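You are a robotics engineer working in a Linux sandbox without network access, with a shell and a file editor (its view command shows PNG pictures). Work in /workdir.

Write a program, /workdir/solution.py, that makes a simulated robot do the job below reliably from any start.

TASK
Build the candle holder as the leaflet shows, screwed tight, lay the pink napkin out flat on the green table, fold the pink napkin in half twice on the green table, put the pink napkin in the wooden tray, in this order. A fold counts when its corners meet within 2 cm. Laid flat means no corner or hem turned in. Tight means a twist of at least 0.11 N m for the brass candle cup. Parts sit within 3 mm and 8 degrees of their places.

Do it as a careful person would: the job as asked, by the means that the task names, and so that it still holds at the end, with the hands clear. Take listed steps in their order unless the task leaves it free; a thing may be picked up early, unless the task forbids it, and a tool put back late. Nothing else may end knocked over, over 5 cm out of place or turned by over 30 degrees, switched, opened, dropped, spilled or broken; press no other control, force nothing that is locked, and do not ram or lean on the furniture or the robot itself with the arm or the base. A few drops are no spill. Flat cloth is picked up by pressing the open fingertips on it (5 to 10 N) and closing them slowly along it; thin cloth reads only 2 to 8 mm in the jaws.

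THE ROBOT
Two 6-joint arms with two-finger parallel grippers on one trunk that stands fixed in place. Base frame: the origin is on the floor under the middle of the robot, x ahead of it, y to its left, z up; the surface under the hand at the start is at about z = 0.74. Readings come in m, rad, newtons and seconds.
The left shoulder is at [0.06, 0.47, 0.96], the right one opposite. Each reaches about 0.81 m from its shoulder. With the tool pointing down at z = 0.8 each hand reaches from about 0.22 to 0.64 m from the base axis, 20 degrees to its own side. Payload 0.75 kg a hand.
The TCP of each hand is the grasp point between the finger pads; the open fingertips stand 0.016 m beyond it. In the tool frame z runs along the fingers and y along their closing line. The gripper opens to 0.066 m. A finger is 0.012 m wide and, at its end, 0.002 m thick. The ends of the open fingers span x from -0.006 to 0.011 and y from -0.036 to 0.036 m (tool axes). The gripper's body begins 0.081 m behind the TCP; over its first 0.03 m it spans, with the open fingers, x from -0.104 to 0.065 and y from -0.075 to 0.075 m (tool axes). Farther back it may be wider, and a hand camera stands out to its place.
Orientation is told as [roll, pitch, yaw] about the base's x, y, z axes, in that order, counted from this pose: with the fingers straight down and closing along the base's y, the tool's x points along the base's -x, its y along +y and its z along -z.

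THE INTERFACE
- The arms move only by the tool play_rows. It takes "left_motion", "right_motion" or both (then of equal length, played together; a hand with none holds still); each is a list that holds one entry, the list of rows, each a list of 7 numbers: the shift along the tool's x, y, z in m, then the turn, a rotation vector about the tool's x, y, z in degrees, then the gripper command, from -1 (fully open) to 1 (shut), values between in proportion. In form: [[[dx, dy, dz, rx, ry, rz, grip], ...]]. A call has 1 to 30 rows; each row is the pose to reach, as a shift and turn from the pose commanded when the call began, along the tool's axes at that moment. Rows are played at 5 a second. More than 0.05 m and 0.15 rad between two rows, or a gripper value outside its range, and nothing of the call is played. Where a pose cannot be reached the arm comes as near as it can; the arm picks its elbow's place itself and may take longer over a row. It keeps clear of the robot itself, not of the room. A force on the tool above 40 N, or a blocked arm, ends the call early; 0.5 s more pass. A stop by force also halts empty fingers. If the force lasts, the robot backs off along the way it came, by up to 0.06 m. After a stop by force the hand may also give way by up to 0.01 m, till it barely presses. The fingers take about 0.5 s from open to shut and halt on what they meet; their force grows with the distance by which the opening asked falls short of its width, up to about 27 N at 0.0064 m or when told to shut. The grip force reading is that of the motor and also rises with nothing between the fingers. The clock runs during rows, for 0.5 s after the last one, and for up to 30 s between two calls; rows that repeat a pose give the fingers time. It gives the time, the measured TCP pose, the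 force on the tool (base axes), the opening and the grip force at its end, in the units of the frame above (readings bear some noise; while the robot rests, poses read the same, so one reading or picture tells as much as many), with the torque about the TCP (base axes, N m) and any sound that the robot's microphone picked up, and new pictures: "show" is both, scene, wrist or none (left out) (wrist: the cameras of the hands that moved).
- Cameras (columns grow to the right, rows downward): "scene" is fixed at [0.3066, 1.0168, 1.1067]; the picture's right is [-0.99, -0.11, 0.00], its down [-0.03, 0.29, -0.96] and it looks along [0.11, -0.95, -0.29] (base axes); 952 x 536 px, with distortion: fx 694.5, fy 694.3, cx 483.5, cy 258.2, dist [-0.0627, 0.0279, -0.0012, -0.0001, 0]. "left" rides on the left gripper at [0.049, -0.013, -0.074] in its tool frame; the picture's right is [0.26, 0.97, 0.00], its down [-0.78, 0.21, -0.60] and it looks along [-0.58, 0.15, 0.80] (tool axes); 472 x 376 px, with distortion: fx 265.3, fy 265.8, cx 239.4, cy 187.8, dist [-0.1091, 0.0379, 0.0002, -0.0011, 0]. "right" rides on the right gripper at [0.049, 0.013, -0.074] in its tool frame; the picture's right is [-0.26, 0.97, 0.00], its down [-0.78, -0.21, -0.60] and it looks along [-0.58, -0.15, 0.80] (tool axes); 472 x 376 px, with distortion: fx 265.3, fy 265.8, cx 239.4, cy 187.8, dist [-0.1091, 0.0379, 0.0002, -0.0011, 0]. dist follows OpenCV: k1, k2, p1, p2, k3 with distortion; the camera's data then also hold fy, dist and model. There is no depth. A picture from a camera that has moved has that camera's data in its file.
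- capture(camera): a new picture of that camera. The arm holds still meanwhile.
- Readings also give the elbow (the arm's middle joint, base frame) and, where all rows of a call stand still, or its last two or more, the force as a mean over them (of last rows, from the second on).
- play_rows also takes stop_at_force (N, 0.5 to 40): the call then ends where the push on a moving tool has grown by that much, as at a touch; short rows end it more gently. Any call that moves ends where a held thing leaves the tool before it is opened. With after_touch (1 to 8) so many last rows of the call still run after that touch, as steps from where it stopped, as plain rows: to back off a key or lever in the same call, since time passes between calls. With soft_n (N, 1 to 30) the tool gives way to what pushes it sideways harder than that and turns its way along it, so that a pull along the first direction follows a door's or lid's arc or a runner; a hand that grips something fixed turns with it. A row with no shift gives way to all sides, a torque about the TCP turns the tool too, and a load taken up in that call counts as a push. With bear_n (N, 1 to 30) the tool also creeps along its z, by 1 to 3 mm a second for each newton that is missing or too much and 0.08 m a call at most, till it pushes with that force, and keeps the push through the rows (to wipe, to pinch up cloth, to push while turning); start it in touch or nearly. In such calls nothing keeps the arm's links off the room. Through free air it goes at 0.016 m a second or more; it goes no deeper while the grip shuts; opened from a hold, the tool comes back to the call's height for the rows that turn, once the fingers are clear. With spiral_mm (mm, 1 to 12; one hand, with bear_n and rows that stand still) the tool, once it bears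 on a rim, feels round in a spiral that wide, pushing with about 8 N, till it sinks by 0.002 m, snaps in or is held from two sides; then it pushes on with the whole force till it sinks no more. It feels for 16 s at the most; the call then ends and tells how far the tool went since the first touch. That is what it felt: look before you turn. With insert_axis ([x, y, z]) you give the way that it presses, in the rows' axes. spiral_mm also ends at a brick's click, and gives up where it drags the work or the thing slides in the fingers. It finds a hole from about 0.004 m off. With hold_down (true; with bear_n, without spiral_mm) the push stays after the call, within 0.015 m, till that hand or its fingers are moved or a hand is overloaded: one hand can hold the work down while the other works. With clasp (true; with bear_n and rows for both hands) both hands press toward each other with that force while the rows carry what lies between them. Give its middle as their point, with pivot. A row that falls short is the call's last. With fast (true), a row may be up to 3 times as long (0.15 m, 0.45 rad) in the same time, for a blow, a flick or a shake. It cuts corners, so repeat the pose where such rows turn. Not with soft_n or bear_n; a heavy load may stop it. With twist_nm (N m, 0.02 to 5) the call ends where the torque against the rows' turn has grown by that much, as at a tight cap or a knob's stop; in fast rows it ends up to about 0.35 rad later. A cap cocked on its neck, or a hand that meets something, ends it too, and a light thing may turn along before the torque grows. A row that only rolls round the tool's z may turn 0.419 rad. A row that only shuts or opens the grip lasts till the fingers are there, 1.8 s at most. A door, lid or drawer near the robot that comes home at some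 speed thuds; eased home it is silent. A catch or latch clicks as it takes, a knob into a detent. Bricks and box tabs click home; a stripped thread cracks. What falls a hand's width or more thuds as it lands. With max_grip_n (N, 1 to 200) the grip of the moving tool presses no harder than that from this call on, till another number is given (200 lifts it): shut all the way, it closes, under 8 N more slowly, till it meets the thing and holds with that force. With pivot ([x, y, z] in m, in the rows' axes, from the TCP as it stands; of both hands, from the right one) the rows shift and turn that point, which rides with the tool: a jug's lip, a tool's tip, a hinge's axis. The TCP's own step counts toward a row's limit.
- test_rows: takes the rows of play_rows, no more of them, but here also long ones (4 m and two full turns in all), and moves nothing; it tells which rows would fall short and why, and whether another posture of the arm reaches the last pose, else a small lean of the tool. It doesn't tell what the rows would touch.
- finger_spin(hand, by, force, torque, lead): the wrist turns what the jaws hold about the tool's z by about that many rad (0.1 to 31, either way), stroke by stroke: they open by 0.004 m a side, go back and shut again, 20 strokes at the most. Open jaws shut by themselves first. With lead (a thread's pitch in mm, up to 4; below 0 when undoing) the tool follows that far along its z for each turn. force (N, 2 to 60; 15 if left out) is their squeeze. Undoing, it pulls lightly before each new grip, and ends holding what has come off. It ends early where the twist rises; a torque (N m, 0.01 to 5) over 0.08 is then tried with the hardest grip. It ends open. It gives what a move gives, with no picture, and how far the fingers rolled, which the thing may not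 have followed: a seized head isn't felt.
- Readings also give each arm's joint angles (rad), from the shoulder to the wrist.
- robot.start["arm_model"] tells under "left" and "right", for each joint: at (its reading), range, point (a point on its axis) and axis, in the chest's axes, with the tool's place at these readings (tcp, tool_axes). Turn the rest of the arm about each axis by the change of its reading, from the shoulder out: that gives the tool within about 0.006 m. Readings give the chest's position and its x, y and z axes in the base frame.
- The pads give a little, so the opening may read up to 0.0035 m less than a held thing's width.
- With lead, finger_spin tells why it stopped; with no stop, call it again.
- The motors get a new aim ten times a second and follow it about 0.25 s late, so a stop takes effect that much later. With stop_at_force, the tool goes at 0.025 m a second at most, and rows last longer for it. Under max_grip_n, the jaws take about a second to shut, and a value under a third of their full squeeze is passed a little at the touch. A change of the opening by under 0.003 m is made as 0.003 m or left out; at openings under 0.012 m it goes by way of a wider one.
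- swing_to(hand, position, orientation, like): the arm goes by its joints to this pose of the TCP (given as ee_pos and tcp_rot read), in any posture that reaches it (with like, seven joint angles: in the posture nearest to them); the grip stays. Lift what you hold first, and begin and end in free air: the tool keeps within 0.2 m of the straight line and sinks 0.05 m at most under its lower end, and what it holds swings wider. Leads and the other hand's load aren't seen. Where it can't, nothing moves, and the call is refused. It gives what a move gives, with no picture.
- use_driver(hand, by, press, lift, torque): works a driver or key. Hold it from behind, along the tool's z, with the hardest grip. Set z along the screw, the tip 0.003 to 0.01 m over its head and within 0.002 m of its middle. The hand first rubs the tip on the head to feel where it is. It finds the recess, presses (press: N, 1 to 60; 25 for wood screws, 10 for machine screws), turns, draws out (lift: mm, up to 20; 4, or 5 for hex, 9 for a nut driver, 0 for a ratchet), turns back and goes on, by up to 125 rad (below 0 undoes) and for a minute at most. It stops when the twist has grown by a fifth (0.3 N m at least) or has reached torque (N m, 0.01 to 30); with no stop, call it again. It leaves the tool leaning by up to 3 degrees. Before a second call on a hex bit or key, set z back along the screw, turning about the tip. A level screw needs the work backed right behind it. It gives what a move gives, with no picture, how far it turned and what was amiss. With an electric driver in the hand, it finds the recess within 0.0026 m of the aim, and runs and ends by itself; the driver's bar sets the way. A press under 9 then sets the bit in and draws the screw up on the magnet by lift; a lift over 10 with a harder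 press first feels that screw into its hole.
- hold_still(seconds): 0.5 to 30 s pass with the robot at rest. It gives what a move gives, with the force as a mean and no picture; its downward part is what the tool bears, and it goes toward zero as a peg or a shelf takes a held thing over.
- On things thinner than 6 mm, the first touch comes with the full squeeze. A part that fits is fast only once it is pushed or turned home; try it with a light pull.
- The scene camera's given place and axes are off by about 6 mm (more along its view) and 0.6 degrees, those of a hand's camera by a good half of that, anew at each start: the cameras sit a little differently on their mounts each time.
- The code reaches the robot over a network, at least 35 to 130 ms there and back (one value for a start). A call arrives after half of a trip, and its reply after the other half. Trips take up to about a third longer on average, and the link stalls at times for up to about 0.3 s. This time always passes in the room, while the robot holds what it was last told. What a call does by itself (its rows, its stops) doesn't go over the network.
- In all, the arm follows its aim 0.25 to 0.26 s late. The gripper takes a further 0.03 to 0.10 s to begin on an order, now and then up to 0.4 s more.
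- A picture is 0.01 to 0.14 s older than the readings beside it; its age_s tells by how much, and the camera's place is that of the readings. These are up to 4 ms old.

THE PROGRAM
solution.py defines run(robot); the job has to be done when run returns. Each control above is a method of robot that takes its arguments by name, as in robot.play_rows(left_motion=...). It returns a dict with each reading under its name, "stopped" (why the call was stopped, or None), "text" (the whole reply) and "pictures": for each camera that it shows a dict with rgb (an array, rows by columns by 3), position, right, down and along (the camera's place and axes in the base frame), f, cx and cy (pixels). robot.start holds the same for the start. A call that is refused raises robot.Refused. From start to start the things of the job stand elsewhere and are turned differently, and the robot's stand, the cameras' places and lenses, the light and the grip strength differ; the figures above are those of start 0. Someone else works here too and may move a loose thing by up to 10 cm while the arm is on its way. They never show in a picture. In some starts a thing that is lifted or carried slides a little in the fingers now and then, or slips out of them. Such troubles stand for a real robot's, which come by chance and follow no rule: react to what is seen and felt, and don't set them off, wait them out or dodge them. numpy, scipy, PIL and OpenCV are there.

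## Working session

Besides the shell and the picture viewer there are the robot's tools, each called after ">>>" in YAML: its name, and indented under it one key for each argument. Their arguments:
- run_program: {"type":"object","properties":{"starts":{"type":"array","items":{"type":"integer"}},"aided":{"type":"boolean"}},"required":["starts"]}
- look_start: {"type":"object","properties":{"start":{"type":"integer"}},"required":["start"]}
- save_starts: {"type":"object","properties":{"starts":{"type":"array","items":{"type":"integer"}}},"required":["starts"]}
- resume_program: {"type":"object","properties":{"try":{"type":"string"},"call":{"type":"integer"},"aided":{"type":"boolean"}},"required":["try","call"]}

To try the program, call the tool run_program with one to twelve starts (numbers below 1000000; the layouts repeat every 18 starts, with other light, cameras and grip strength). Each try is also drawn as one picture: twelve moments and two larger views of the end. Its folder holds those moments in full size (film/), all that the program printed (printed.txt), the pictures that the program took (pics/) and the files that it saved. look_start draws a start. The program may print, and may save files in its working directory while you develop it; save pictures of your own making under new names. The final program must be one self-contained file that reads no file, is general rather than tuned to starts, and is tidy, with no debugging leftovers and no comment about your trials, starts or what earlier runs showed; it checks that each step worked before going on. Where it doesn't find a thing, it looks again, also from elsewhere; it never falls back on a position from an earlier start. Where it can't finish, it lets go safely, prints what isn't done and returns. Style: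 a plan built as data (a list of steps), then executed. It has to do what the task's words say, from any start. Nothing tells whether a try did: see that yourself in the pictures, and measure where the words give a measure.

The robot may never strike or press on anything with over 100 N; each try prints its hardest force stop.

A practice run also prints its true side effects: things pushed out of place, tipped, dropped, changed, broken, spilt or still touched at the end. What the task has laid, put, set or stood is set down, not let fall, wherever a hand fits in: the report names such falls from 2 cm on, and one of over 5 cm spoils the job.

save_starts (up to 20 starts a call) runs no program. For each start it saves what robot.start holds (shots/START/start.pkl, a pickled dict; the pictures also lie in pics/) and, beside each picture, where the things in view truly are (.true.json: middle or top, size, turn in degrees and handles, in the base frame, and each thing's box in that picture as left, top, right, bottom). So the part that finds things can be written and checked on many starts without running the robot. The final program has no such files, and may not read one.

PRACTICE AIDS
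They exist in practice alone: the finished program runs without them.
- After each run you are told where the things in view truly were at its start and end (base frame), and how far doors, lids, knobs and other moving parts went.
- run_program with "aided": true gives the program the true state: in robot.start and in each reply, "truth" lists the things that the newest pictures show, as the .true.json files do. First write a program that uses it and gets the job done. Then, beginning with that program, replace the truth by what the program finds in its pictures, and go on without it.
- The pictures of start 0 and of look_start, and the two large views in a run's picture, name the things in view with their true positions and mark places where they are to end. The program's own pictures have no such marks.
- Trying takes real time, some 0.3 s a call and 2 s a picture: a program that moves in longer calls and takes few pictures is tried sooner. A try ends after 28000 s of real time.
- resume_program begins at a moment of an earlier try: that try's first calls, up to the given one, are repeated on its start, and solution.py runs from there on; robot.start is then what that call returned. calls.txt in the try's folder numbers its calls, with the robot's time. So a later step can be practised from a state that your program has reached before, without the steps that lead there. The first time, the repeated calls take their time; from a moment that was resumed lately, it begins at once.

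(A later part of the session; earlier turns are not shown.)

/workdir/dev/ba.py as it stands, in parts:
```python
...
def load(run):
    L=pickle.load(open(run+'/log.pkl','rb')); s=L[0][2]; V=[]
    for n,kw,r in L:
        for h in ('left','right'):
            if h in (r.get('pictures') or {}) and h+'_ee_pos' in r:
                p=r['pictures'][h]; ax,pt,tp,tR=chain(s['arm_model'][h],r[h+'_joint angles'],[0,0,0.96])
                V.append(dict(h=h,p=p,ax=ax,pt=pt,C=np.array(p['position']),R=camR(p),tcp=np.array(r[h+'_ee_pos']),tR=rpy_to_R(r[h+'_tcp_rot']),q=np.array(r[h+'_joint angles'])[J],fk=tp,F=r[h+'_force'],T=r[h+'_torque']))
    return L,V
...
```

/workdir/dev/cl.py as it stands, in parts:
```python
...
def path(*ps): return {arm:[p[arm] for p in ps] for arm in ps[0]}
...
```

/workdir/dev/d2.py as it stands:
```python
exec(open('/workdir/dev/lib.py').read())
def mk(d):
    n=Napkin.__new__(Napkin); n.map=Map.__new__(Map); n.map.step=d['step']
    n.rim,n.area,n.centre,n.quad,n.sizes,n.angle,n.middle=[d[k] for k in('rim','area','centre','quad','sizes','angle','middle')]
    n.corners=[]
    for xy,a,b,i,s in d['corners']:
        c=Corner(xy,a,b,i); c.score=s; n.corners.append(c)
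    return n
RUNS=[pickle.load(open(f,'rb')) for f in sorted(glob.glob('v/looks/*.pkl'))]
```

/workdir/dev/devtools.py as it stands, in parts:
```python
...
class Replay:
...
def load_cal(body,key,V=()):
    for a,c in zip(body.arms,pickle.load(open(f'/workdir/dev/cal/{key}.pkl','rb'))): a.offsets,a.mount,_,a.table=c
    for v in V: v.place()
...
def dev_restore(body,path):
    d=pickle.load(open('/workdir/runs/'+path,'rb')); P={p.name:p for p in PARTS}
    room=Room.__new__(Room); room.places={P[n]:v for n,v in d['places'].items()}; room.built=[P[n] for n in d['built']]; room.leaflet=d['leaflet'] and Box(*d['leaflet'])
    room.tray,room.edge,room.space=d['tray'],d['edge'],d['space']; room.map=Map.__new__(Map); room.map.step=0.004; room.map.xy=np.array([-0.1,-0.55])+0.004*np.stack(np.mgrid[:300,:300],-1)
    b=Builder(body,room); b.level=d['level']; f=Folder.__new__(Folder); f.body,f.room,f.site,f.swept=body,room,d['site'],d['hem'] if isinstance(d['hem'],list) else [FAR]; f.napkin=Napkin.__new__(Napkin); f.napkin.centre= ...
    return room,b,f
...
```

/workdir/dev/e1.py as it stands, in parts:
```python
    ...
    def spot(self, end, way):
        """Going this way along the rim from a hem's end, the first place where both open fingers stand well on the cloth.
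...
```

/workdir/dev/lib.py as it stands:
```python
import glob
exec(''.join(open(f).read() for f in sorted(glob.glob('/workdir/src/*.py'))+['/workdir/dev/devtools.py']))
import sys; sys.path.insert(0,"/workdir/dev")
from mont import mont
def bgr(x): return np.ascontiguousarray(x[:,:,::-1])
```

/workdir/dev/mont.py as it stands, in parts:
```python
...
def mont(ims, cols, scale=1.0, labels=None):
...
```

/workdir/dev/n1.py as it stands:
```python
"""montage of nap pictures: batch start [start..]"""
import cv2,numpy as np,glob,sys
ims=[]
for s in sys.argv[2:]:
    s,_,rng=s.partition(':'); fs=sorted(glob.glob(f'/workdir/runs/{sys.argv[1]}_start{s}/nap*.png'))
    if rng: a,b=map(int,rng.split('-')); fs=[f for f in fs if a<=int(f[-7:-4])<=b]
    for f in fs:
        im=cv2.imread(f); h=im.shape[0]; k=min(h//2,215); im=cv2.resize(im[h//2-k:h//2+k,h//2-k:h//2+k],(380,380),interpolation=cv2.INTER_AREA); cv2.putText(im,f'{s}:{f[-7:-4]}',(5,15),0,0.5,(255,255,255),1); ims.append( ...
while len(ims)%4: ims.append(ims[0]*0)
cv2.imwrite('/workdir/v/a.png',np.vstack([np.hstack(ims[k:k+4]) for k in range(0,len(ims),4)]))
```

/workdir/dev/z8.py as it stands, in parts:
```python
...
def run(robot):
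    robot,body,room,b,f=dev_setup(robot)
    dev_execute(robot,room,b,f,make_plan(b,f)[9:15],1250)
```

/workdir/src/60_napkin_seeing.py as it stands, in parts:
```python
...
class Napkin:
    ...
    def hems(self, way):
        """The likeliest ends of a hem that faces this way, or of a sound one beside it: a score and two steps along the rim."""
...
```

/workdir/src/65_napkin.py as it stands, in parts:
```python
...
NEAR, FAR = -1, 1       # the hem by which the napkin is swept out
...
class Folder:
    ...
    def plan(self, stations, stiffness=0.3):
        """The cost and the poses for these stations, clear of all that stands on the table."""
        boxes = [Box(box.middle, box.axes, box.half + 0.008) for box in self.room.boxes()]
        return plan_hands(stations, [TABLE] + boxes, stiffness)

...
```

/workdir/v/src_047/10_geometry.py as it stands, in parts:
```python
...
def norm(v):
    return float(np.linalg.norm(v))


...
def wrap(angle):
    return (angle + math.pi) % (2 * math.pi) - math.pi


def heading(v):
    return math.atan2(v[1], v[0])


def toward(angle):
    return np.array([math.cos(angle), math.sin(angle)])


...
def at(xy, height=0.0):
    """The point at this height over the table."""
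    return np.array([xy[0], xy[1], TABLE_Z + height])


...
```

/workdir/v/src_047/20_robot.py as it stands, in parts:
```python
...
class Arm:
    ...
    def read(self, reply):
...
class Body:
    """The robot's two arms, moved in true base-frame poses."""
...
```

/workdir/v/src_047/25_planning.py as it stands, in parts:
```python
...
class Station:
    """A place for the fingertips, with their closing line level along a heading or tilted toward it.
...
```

View /workdir/v/a.png

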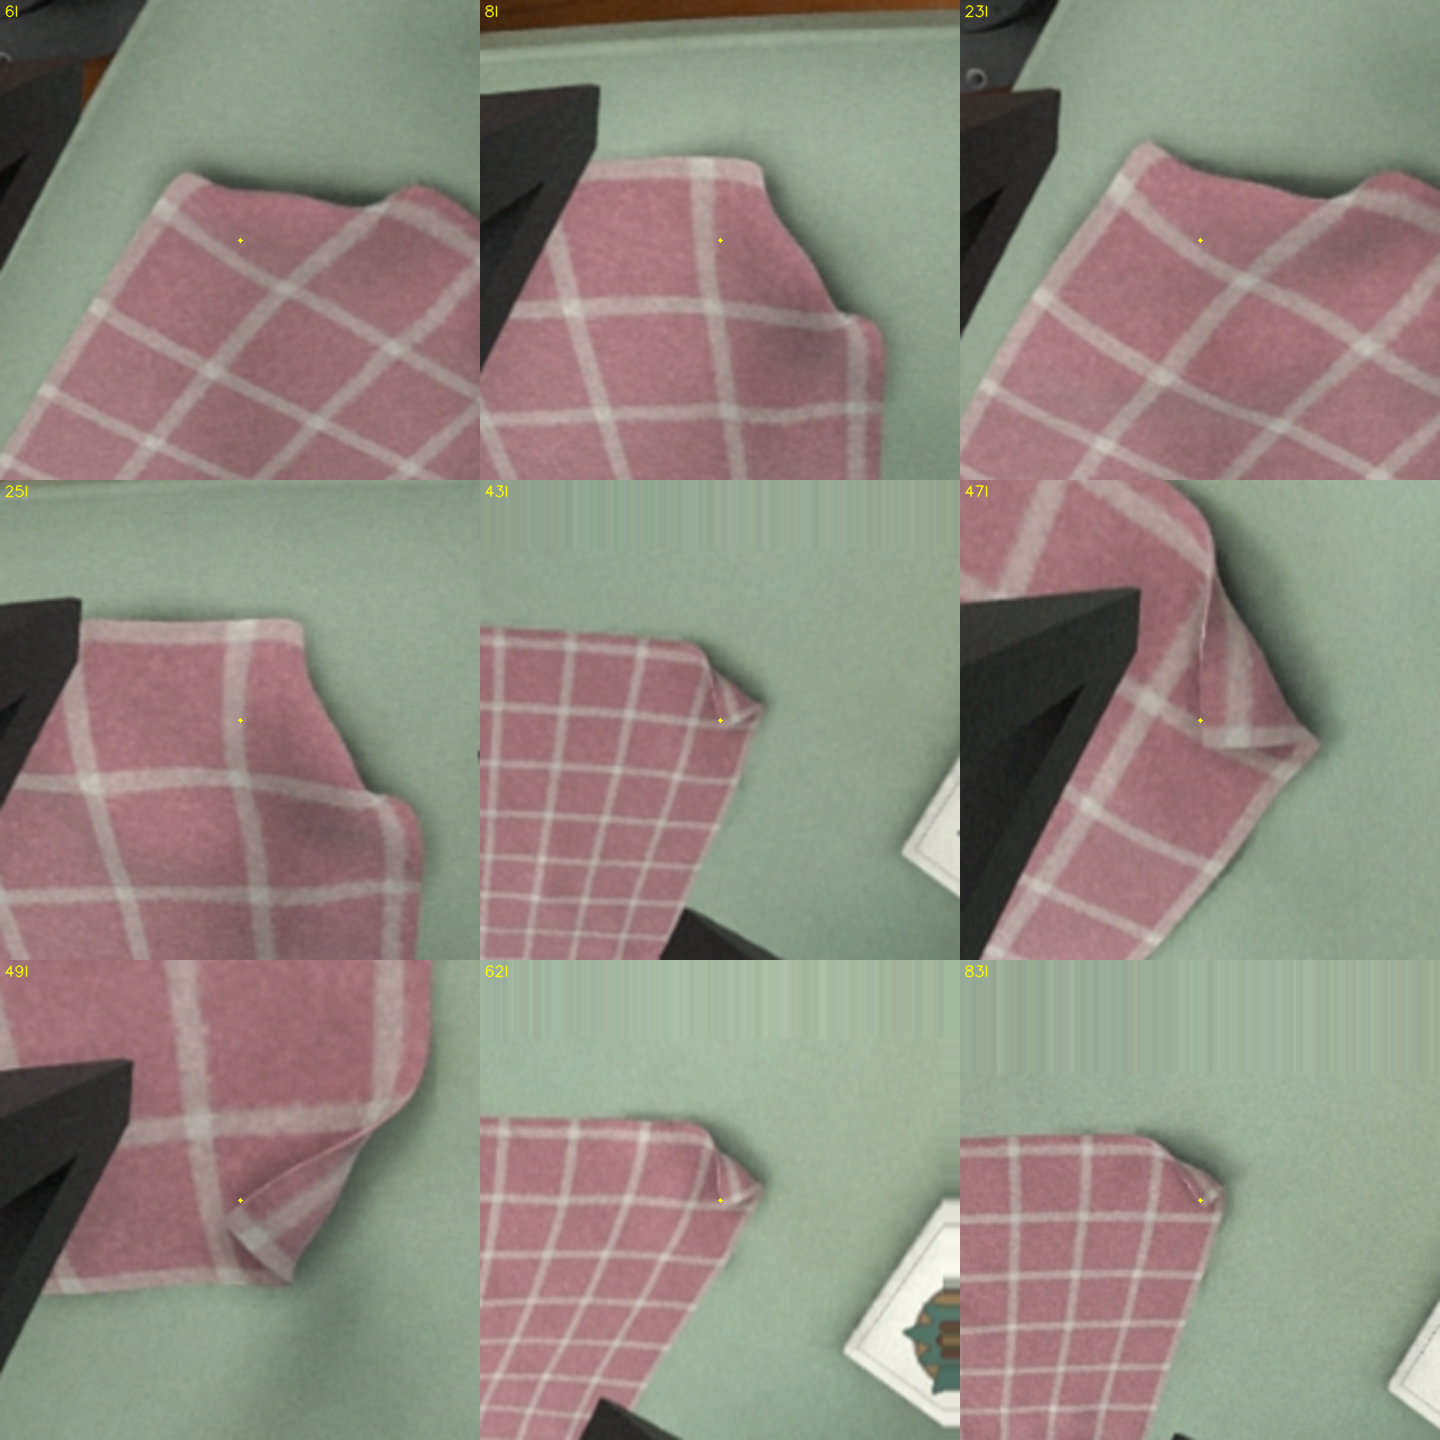

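```bash
cd /workdir; cat dev/d6.py; grep -h '^W sweep' runs/047_start29/dev.txt runs/045_start11/dev.txt runs/045_start47/dev.txt | head -8; sed -n '/^class Room/,$p' src/50_parts_seeing.py; cat v/lay.txt
```

```text
exec(open('/workdir/dev/d2.py').read())
import builtins
out=[]
def say(*a): out.append(a)
for run in RUNS[int(sys.argv[2])::2]:
    if not run or run[0]['run'][:3]<sys.argv[1]: continue
    name=run[0]['run']; key=name.split('start')[1]
    with open(f'runs/{name}/log.pkl','rb') as fh: st=pickle.load(fh)[2]
    body=Body(Replay(st)); load_cal(body,key)
    sts=sorted(glob.glob(f'runs/{name}/state*.pkl'))
    room,b,f=dev_restore(body,sts[-1][5:])
    if f.site is None: continue
    for d in run:
        n=mk(d)
        if n.is_flat(): continue
        f.napkin=n; f.swept=[NEAR if d['n']%2 else FAR]; out.clear(); t=time.time(); p=f.plan_sweep(); t=time.time()-t
        if not p: print(name,d['n'],'NONE',round(t,1)); continue
        pl=np.array(out[0][-2:]); mids=(n.quad+np.roll(n.quad,1,0))/2; h=np.linalg.norm(mids-pl.mean(0),axis=1).argmin(); s=n.sides
        adv=s-(np.roll(s,1)+np.roll(s,-1))/2
        print(name,d['n'],f'A{n.area/SIDE**2:.2f}',(1000*adv).round().astype(int),'LNRF'[h],int(1000*adv[h]),*out[0][1:-2],f'{t:.1f}s')
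W sweep -1 310 0.6 0.5 3.78 [0.2967 0.0992] [ 0.3873 -0.0685]
W sweep -1 306 0.6 0.48 4.02 [0.2996 0.1015] [ 0.3859 -0.0627]
W sweep 1 322 0 0.04 7.18 [0.5511 0.1555] [ 0.5605 -0.093 ]
W sweep -1 313 0 -0.03 6.24 [0.2696 0.1511] [ 0.2632 -0.0978]
W sweep -1 305 0.6 0.42 3.77 [0.3012 0.1095] [ 0.3754 -0.0582]
W sweep 1 310 0 1.32 5.01 [0.2704 0.1457] [0.5032 0.0861]
class Room:
    """What stands where on the table."""

    def __init__(self, views, spots):
        self.map = Map(views, (0.5, 0.05), 0.6, step=0.004)
        self.leaflet = find_leaflet(spots)
        self.tray = find_tray(views, (0.5, -0.32))
        self.edge = cv2.convexHull(self.map.outline(grown(grown(self.map.anywhere(is_table), -3), 3)).astype(np.float32))
        self.places, self.built = {}, []
        for part in PARTS:
            self.places[part] = find_part(views, part, (0.48, 0.25), 0.36, 0.003, others=self.others(part))[0]
        bare = self.map.anywhere(is_table)
        for part, xy in self.places.items():
            bare |= np.linalg.norm(self.map.xy - xy, axis=-1) < part.radius + 0.012
        self.space = cv2.distanceTransform(grown(grown(bare, 2), -2).astype(np.uint8), cv2.DIST_L2, 5) * self.map.step

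    def things(self, but=None):
        """The place, radius and height of each loose part and of the holder as far as it is built."""
        things = [(self.places[part], part.radius, part.height) for part in PARTS if part not in self.built + [but]]
        if but not in self.built:
            things += [(self.places[FOOT], part.radius, part.seat + part.height) for part in self.built]
        return things

    def others(self, part):
        """The place, radius and height of the things that a part could be mistaken for."""
        alike = [other for other in self.places if other.colour is part.colour and other is not part]
        return [(self.places[FOOT], other.radius, other.seat + other.height) if other in self.built
                else (self.places[other], other.radius, other.height) for other in alike]

    def boxes(self, but=None):
        """Boxes round all that the hands must keep off."""
        boxes = [slab(xy, 0, (0.9 * radius, 0.9 * radius), height) for xy, radius, height in self.things(but)]
        if self.tray:
            boxes.append(slab(*self.tray, (TRAY / 2, TRAY / 2), TRAY_RIM))
        return boxes + [self.leaflet] * (self.leaflet is not None)

    def clearance(self, centre, angle, half):
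        """The room round a rectangle on the table, up to the nearest thing and up to the table's edge."""
        corners = centre + np.array([(1, 1), (1, -1), (-1, 1), (-1, -1)]) * half @ turn(UP * angle)[:2, :2].T
        return (min(slab(centre, angle, half, 0.02).gap(box) for box in self.boxes()),
                min(cv2.pointPolygonTest(self.edge, tuple(corner), True) for corner in corners))

    def within_tray(self, places):
        """How far inside the tray's outline these places stay."""
        return TRAY / 2 - np.abs((places - self.tray[0]) @ turn(UP * self.tray[1])[:2, :2]).max()

    def floor_at(self, xy, closing):
        """The height of the table or the tray's floor under open fingers, or None if something is in their way."""
        if self.tray and self.within_tray(xy + np.outer([-0.027, 0.027], toward(closing))) > 0.018:
            return TRAY_FLOOR
        return 0.0 if min(self.clearance(xy, closing, (0.027, 0.007))) > 0.003 else None

    def free_spots(self, arm, part, radius, liking):
        """The spots in easy reach, with this much room round them, that a function of places likes best."""
        xy = self.map.xy[::3, ::3][self.space[::3, ::3] > radius + 0.012]
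        far = np.linalg.norm(xy - arm.shoulder[:2], axis=1)
        room = np.where((far > 0.27) & (far < 0.53) & (xy[:, 0] > 0.29), 0.03, 0)
        for place, own, _ in self.things(part):
            room = np.minimum(room, np.linalg.norm(xy - place, axis=1) - own - radius)
        if self.leaflet:
            above = np.c_[xy, np.full(len(xy), TABLE_Z + 0.16)]
            room = np.minimum(room, Box(above, np.eye(3), (0.115, 0.115, 0.04)).gap(self.leaflet))
        order = np.argsort(np.maximum(far - 0.46, 0) - liking(xy) - 3 * room)
        if not (room > 0.008).any():
            raise Failed("there is no room for the " + part.name)
        return xy[order[room[order] > 0.008][:60]]


0 front 0.225 ty -0.050 tray [0.403, -0.402] -85.0 nap [0.392, -0.111] foot(0.34,0.11) collar(0.31,0.32) ring(0.57,0.22) dish(0.55,0.34) candle(0.52,0.13) cup(0.46,0.31)
1 front 0.275 ty 0.000 tray [0.477, -0.329] -88.0 nap [0.471, -0.018] foot(0.54,0.14) collar(0.35,0.39) ring(0.49,0.28) dish(0.63,0.40) candle(0.41,0.24) cup(0.47,0.42)
2 front 0.225 ty 0.050 tray [0.39, -0.316] -90.0 nap [0.437, 0.021] foot(0.49,0.38) collar(0.33,0.38) ring(0.50,0.16) dish(0.33,0.21) candle(0.58,0.41) cup(0.55,0.52)
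3 front 0.275 ty -0.050 tray [0.429, -0.394] -101.0 nap [0.46, -0.018] foot(0.59,0.34) collar(0.45,0.23) ring(0.57,0.09) dish(0.45,0.10) candle(0.45,0.39) cup(0.46,0.33)
4 front 0.225 ty 0.050 tray [0.514, -0.271] -104.0 nap [0.377, 0.057] foot(0.45,0.24) collar(0.33,0.47) ring(0.46,0.46) dish(0.31,0.24) candle(0.47,0.38) cup(0.54,0.20)
5 front 0.275 ty 0.050 tray [0.567, -0.311] -89.0 nap [0.407, 0.047] foot(0.62,0.28) collar(0.50,0.44) ring(0.62,0.47) dish(0.52,0.17) candle(0.35,0.16) cup(0.32,0.27)
6 front 0.175 ty -0.050 tray [0.431, -0.39] -91.0 nap [0.427, -0.026] foot(0.39,0.25) collar(0.25,0.28) ring(0.47,0.06) dish(0.33,0.10) candle(0.48,0.17) cup(0.44,0.39)
7 front 0.275 ty 0.050 tray [0.449, -0.289] -95.0 nap [0.501, 0.007] foot(0.46,0.23) collar(0.39,0.47) ring(0.58,0.17) dish(0.33,0.19) candle(0.63,0.49) cup(0.42,0.37)
8 front 0.225 ty -0.100 tray [0.446, -0.436] -89.0 nap [0.396, -0.125] foot(0.46,0.06) collar(0.31,0.30) ring(0.56,0.30) dish(0.45,0.27) candle(0.33,0.07) cup(0.35,0.18)
9 front 0.275 ty -0.050 tray [0.56, -0.402] -88.0 nap [0.5, -0.087] foot(0.48,0.28) collar(0.33,0.34) ring(0.48,0.39) dish(0.39,0.07) candle(0.56,0.08) cup(0.60,0.23)
10 front 0.325 ty -0.050 tray [0.567, -0.385] -102.0 nap [0.468, -0.088] foot(0.57,0.32) collar(0.43,0.38) ring(0.44,0.10) dish(0.53,0.15) candle(0.57,0.40) cup(0.70,0.29)
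11 front 0.225 ty 0.000 tray [0.422, -0.355] -86.0 nap [0.395, 0.024] foot(0.44,0.36) collar(0.30,0.37) ring(0.38,0.21) dish(0.56,0.25) candle(0.30,0.46) cup(0.57,0.15)
12 front 0.225 ty 0.100 tray [0.467, -0.23] -76.0 nap [0.43, 0.069] foot(0.39,0.40) collar(0.59,0.42) ring(0.55,0.16) dish(0.47,0.51) candle(0.30,0.40) cup(0.48,0.44)
13 front 0.225 ty 0.100 tray [0.528, -0.218] -97.0 nap [0.385, 0.081] foot(0.53,0.53) collar(0.36,0.51) ring(0.47,0.33) dish(0.37,0.30) candle(0.57,0.21) cup(0.60,0.32)
14 front 0.275 ty 0.050 tray [0.51, -0.269] -86.0 nap [0.505, 0.067] foot(0.43,0.34) collar(0.40,0.50) ring(0.58,0.36) dish(0.40,0.23) candle(0.45,0.15) cup(0.33,0.16)
15 front 0.275 ty 0.050 tray [0.515, -0.295] -88.0 nap [0.522, 0.051] foot(0.54,0.26) collar(0.51,0.47) ring(0.63,0.43) dish(0.43,0.21) candle(0.42,0.31) cup(0.66,0.23)
16 front 0.275 ty -0.050 tray [0.411, -0.364] -94.0 nap [0.468, -0.038] foot(0.48,0.17) collar(0.33,0.22) ring(0.61,0.28) dish(0.66,0.12) candle(0.44,0.37) cup(0.42,0.28)
17 front 0.175 ty 0.000 tray [0.395, -0.352] -88.0 nap [0.349, 0.013] foot(0.33,0.29) collar(0.49,0.33) ring(0.29,0.41) dish(0.23,0.15) candle(0.41,0.17) cup(0.47,0.11)
```

```bash
cd /workdir; cat > dev/d9.py <<'E'
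"""why hems are rejected: run look-index"""
exec(open('/workdir/dev/d2.py').read())
name=sys.argv[1]; key=name.split('start')[1]; run=[r for r in RUNS if r and r[0]['run']==name][0]
with open(f'runs/{name}/log.pkl','rb') as fh: st=pickle.load(fh)[2]
body=Body(Replay(st)); load_cal(body,key); room,b,f=dev_restore(body,sorted(glob.glob(f'runs/{name}/state*.pkl'))[-1][5:])
n=f.napkin=mk(run[int(sys.argv[2])]); centre,angle=f.site; level=angle+math.pi/2; arms=body.arms
print([(c.xy.round(3),round(c.score,2)) for c in n.corners])
for hem in (NEAR,FAR):
  for score,first,last in n.hems(hem*toward(angle))[:5]:
    margins, places, lines = map(np.array, zip(*[n.spot(first, 1), n.spot(last, -1)][::-hem]))
    chord=places[0]-places[1]; turned=wrap(heading(chord)-level); res=[]
    for swing in (0,0.3,0.6,0.9):
        askew = turned + np.array([wrap(heading(hem * line) - heading(chord)) for line in lines]); askew -= np.clip(askew, -swing, swing)
        stations = [{arm: Station(at(xy, 0.001), level + own) for arm, xy, own in zip(arms, places, askew)}]
        res.append((askew.round(1).tolist(),bool(f.plan(stations)[1])))
    print(hem,round(score,2),last-first,margins,places.round(3).tolist(),round(norm(chord),3),res)
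E
python3 dev/d9.py 048_start29 0;  python3 dev/d9.py 048_start51 0; python3 dev/n1.py 048 29:0-30 51:0-30 1:0-30 10:0-40 4:0-30; cp v/a.png v/b.png;  python3 dev/n1.py 045 0:0-30 3:0-40 8:0-40; python3 -c "
import cv2,numpy as np
a=cv2.imread('/workdir/v/a.png');b=cv2.imread('/workdir/v/b.png');cv2.imwrite('/workdir/v/a.png',np.vstack([b,a]))"
```

```text
[(array([0.301, 0.133]), np.float64(0.87)), (array([ 0.394, -0.084]), np.float64(0.64)), (array([0.437, 0.108]), np.float64(0.18)), (array([0.498, 0.041]), np.float64(0.05)), (array([0.259, 0.041]), np.float64(0.04)), (array([ 0.465, -0.024]), np.float64(0.02)), (array([0.282, 0.004]), np.float64(0.0))]
-1 4.91 289 [0.031 0.031] [[0.298, 0.098], [0.374, -0.055]] 0.17 [([-0.5, 0.9], False), ([-0.2, 0.6], False), ([0.0, 0.3], False), ([0.0, 0.0], False)]
-1 4.12 297 [0.031 0.037] [[0.298, 0.098], [0.376, -0.056]] 0.172 [([-0.5, 0.9], False), ([-0.2, 0.6], False), ([0.0, 0.3], False), ([0.0, 0.0], False)]
-1 4.08 283 [0.031 0.031] [[0.298, 0.098], [0.37, -0.051]] 0.165 [([-0.5, 0.9], False), ([-0.2, 0.6], False), ([0.0, 0.3], False), ([0.0, 0.0], False)]
-1 3.92 288 [0.031 0.031] [[0.298, 0.097], [0.374, -0.055]] 0.169 [([-0.5, 0.9], False), ([-0.2, 0.6], False), ([0.0, 0.3], False), ([0.0, 0.0], False)]
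-1 3.76 311 [0.031 0.052] [[0.298, 0.098], [0.375, -0.055]] 0.171 [([-0.5, 0.9], False), ([-0.2, 0.6], False), ([0.0, 0.3], False), ([0.0, 0.0], False)]
1 4.19 272 [0.031 0.037] [[0.453, 0.076], [0.404, -0.05]] 0.135 [([0.9, -0.5], True), ([0.6, -0.2], True), ([0.3, 0.0], True), ([0.0, 0.0], False)]
1 3.92 274 [0.031 0.037] [[0.451, 0.077], [0.404, -0.05]] 0.135 [([0.9, -0.5], True), ([0.6, -0.2], True), ([0.3, 0.0], True), ([0.0, 0.0], False)]
1 3.62 288 [0.046 0.037] [[0.452, 0.076], [0.404, -0.05]] 0.135 [([0.9, -0.5], True), ([0.6, -0.2], True), ([0.3, 0.0], True), ([0.0, 0.0], False)]
1 3.5 260 [0.031 0.037] [[0.462, 0.068], [0.404, -0.05]] 0.131 [([0.9, -0.5], True), ([0.6, -0.2], True), ([0.3, 0.0], True), ([0.0, 0.0], False)]
1 3.48 321 [0.031 0.031] [[0.326, 0.108], [0.471, 0.007]] 0.176 [([1.2, -0.4], False), ([0.9, -0.1], False), ([0.6, 0.0], False), ([0.3, 0.0], False)]
[(array([0.529, 0.135]), np.float64(0.49)), (array([ 0.559, -0.036]), np.float64(0.34)), (array([0.426, 0.019]), np.float64(0.19)), (array([0.407, 0.008]), np.float64(0.17)), (array([0.409, 0.09 ]), np.float64(0.04)), (array([ 0.477, -0.01 ]), np.float64(0.01)), (array([ 0.597, -0.001]), np.float64(0.0))]
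-1 3.55 255 [0.031 0.055] [[0.522, 0.096], [0.413, 0.044]] 0.121 [([-1.1, 0.2], True), ([-0.8, 0.0], False), ([-0.5, 0.0], False), ([-0.2, 0.0], True)]
-1 3.28 254 [0.031 0.055] [[0.522, 0.096], [0.413, 0.045]] 0.12 [([-1.1, 0.2], True), ([-0.8, 0.0], False), ([-0.5, 0.0], False), ([-0.2, 0.0], True)]
-1 3.2 228 [0.031 0.055] [[0.522, 0.096], [0.412, 0.065]] 0.115 [([-1.1, -0.1], False), ([-0.8, 0.0], False), ([-0.5, 0.0], False), ([-0.2, 0.0], True)]
-1 3.19 367 [0.031 0.031] [[0.522, 0.096], [0.472, 0.019]] 0.093 [([-1.1, 0.6], False), ([-0.8, 0.3], False), ([-0.5, 0.0], False), ([-0.2, 0.0], False)]
-1 3.16 240 [0.031 0.055] [[0.522, 0.096], [0.41, 0.056]] 0.119 [([-1.1, -0.0], False), ([-0.8, 0.0], False), ([-0.5, 0.0], False), ([-0.2, 0.0], True)]
1 4.28 274 [0.031 0.031] [[0.557, 0.112], [0.565, -0.002]] 0.114 [([1.4, -0.6], False), ([1.1, -0.3], False), ([0.8, -0.0], False), ([0.5, 0.0], False)]
1 3.82 272 [0.031 0.031] [[0.557, 0.112], [0.567, 0.001]] 0.112 [([1.4, -0.7], False), ([1.1, -0.4], False), ([0.8, -0.1], False), ([0.5, 0.0], False)]
1 3.66 286 [0.031 0.043] [[0.557, 0.112], [0.565, -0.002]] 0.114 [([1.4, -0.6], False), ([1.1, -0.3], False), ([0.8, -0.0], False), ([0.5, 0.0], False)]
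1 3.53 268 [0.031 0.031] [[0.563, 0.113], [0.565, -0.002]] 0.115 [([1.4, -0.6], False), ([1.1, -0.3], False), ([0.8, -0.0], False), ([0.5, 0.0], False)]
1 3.49 282 [0.037 0.031] [[0.555, 0.113], [0.565, -0.002]] 0.115 [([1.4, -0.6], False), ([1.1, -0.3], False), ([0.8, -0.0], False), ([0.5, 0.0], False)]
```

View /workdir/v/a.png

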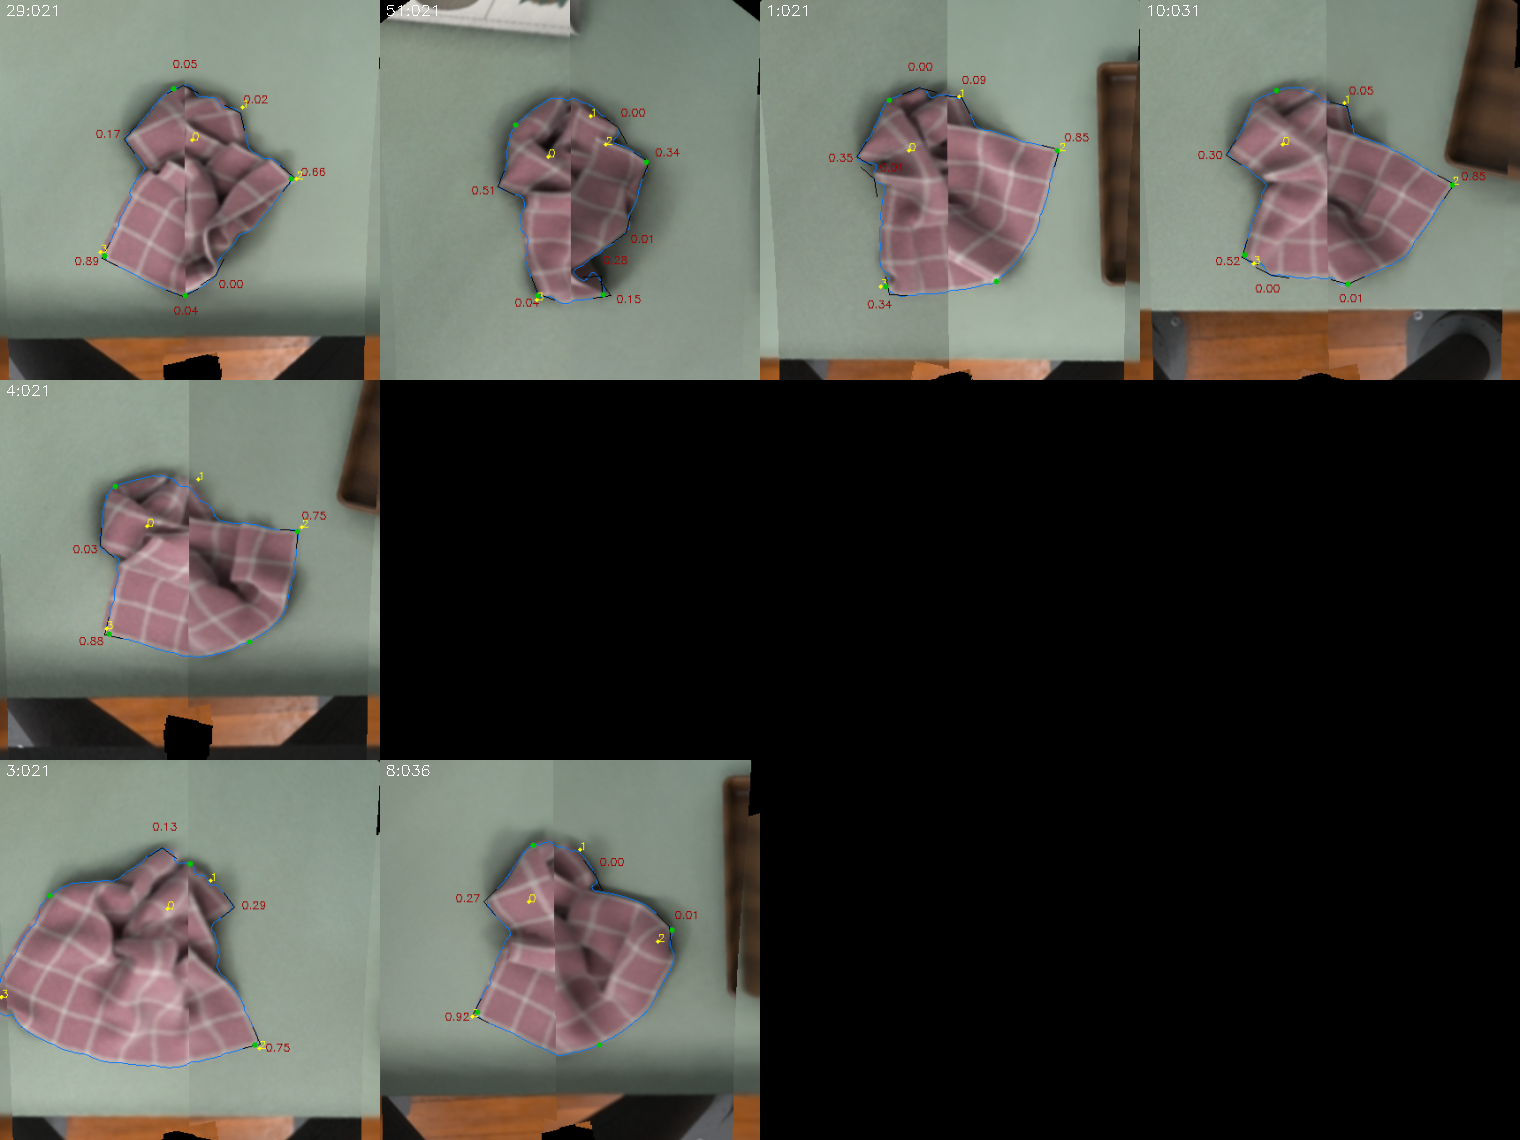

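```bash
cd /workdir; python3 - <<'E'
import json,glob,numpy as np,cv2,sys
sys.path.insert(0,'dev'); from mont import mont
ims=[]
for s in range(18):
    best=None
    for f in glob.glob(f'shots/{s}/pics/*.true.json'):
        d=json.load(open(f)); d=d if isinstance(d,list) else d.get('things',d)
        for t in d:
            if t.get('name')=='pink napkin':
                c=np.array(t['own_corners']); b=t['box']
                if 'scene' not in f and (best is None or (b[2]-b[0])*(b[3]-b[1])>best[0]): best=((b[2]-b[0])*(b[3]-b[1]),f,b)
                lo=t['lies_open']
    print(s,lo,(1000*c).round().astype(int).tolist(),'d23 %.0f'%(1000*np.linalg.norm(c[2,:2]-c[3,:2])),'turn %.2f'%np.arctan2(c[2,0]-c[3,0],c[3,1]-c[2,1]))
    _,f,b=best; im=cv2.imread(f.replace('.true.json','.png')); ims.append(cv2.resize(cv2.getRectSubPix(im,(230,230),((b[0]+b[2])/2,(b[1]+b[3])/2)),(260,260)))
cv2.imwrite('v/a.png',mont(ims,6,1,[str(s) for s in range(18)]))
E
```

```text
0 0.33 [[423, -71, 741], [474, -135, 748], [366, -219, 741], [285, -35, 742]] d23 201 turn 0.41
1 0.36 [[505, 12, 741], [566, -45, 741], [505, -158, 741], [351, 44, 741]] d23 254 turn 0.65
2 0.3 [[461, 62, 741], [519, 13, 741], [425, -79, 741], [335, 81, 742]] d23 184 turn 0.51
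3 0.28 [[499, -12, 741], [526, -81, 753], [409, -156, 741], [419, 48, 741]] d23 204 turn -0.05
4 0.33 [[406, 96, 741], [459, 38, 744], [405, -79, 741], [290, 142, 741]] d23 249 turn 0.48Traceback (most recent call last):
  File "<stdin>", line 10, in <module>
KeyError: 'box'
```

View /workdir/v/a.png

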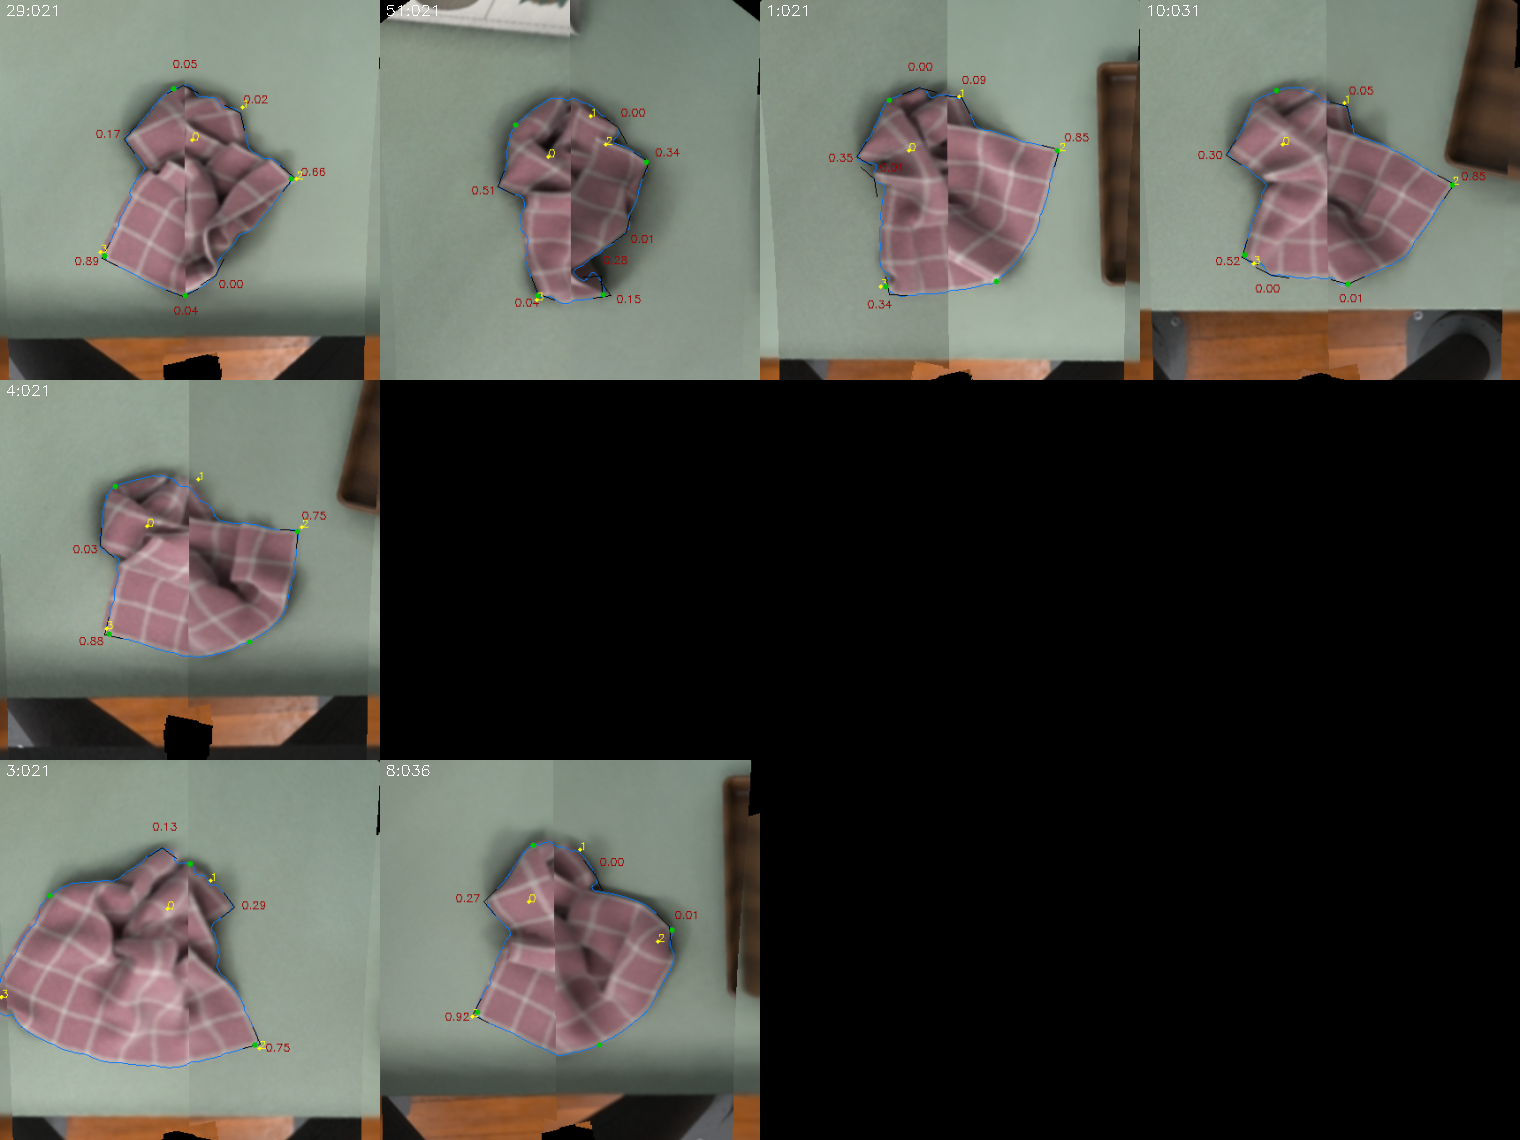

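```bash
cd /workdir; python3 - <<'E'
import json,glob,numpy as np,cv2,sys
sys.path.insert(0,'dev'); from mont import mont
ims=[]
for s in range(18):
    best=None
    for f in glob.glob(f'shots/{s}/pics/*.true.json'):
        d=json.load(open(f)); d=d if isinstance(d,list) else d.get('things',d)
        for t in d:
            if t.get('name')=='pink napkin' and 'box' in t:
                c=np.array(t['own_corners']); b=t['box']; a=(b[2]-b[0])*(b[3]-b[1])*(0.2 if 'scene' in f else 1)
                if (best is None or a>best[0]): best=(a,f,b)
                lo=t['lies_open']
    print(s,lo,(1000*c[:,:2]).round().astype(int).tolist(),'d23 %.0f'%(1000*np.linalg.norm(c[2,:2]-c[3,:2])),'turn %.2f'%np.arctan2(c[2,0]-c[3,0],c[3,1]-c[2,1]))
    _,f,b=best; im=cv2.imread(f.replace('.true.json','.png')); ims.append(cv2.resize(cv2.getRectSubPix(im,(230,230),((b[0]+b[2])/2,(b[1]+b[3])/2)),(260,260)))
cv2.imwrite('v/a.png',mont(ims,6,1,[str(s) for s in range(18)]))
E
```

```text
0 0.33 [[423, -71], [474, -135], [366, -219], [285, -35]] d23 201 turn 0.41
1 0.36 [[505, 12], [566, -45], [505, -158], [351, 44]] d23 254 turn 0.65
2 0.3 [[461, 62], [519, 13], [425, -79], [335, 81]] d23 184 turn 0.51
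3 0.28 [[499, -12], [526, -81], [409, -156], [419, 48]] d23 204 turn -0.05
4 0.33 [[406, 96], [459, 38], [405, -79], [290, 142]] d23 249 turn 0.48
5 0.31 [[439, 79], [494, 32], [424, -95], [311, 89]] d23 216 turn 0.55
6 0.27 [[476, 1], [490, -53], [463, -104], [350, 53]] d23 193 turn 0.62
7 0.32 [[537, 42], [578, 10], [527, -135], [387, 60]] d23 240 turn 0.62
8 0.36 [[437, -86], [496, -144], [392, -232], [307, -22]] d23 227 turn 0.38
9 0.36 [[547, -80], [578, -128], [500, -239], [414, -15]] d23 240 turn 0.37
10 0.35 [[503, -55], [550, -125], [458, -247], [368, -22]] d23 242 turn 0.38
11 0.31 [[436, 31], [473, -26], [392, -87], [309, 135]] d23 237 turn 0.36
12 0.3 [[481, 59], [511, 13], [474, 11], [350, 174]] d23 205 turn 0.65
13 0.36 [[416, 125], [468, 48], [415, -65], [269, 148]] d23 258 turn 0.60
14 0.36 [[533, 104], [593, 53], [506, -49], [392, 140]] d23 221 turn 0.54
15 0.27 [[564, 78], [610, 30], [578, 13], [402, 91]] d23 193 turn 1.15
16 0.39 [[507, -7], [555, -74], [447, -200], [356, 52]] d23 268 turn 0.35
17 0.34 [[394, 51], [443, -22], [331, -71], [281, 114]] d23 192 turn 0.26
```

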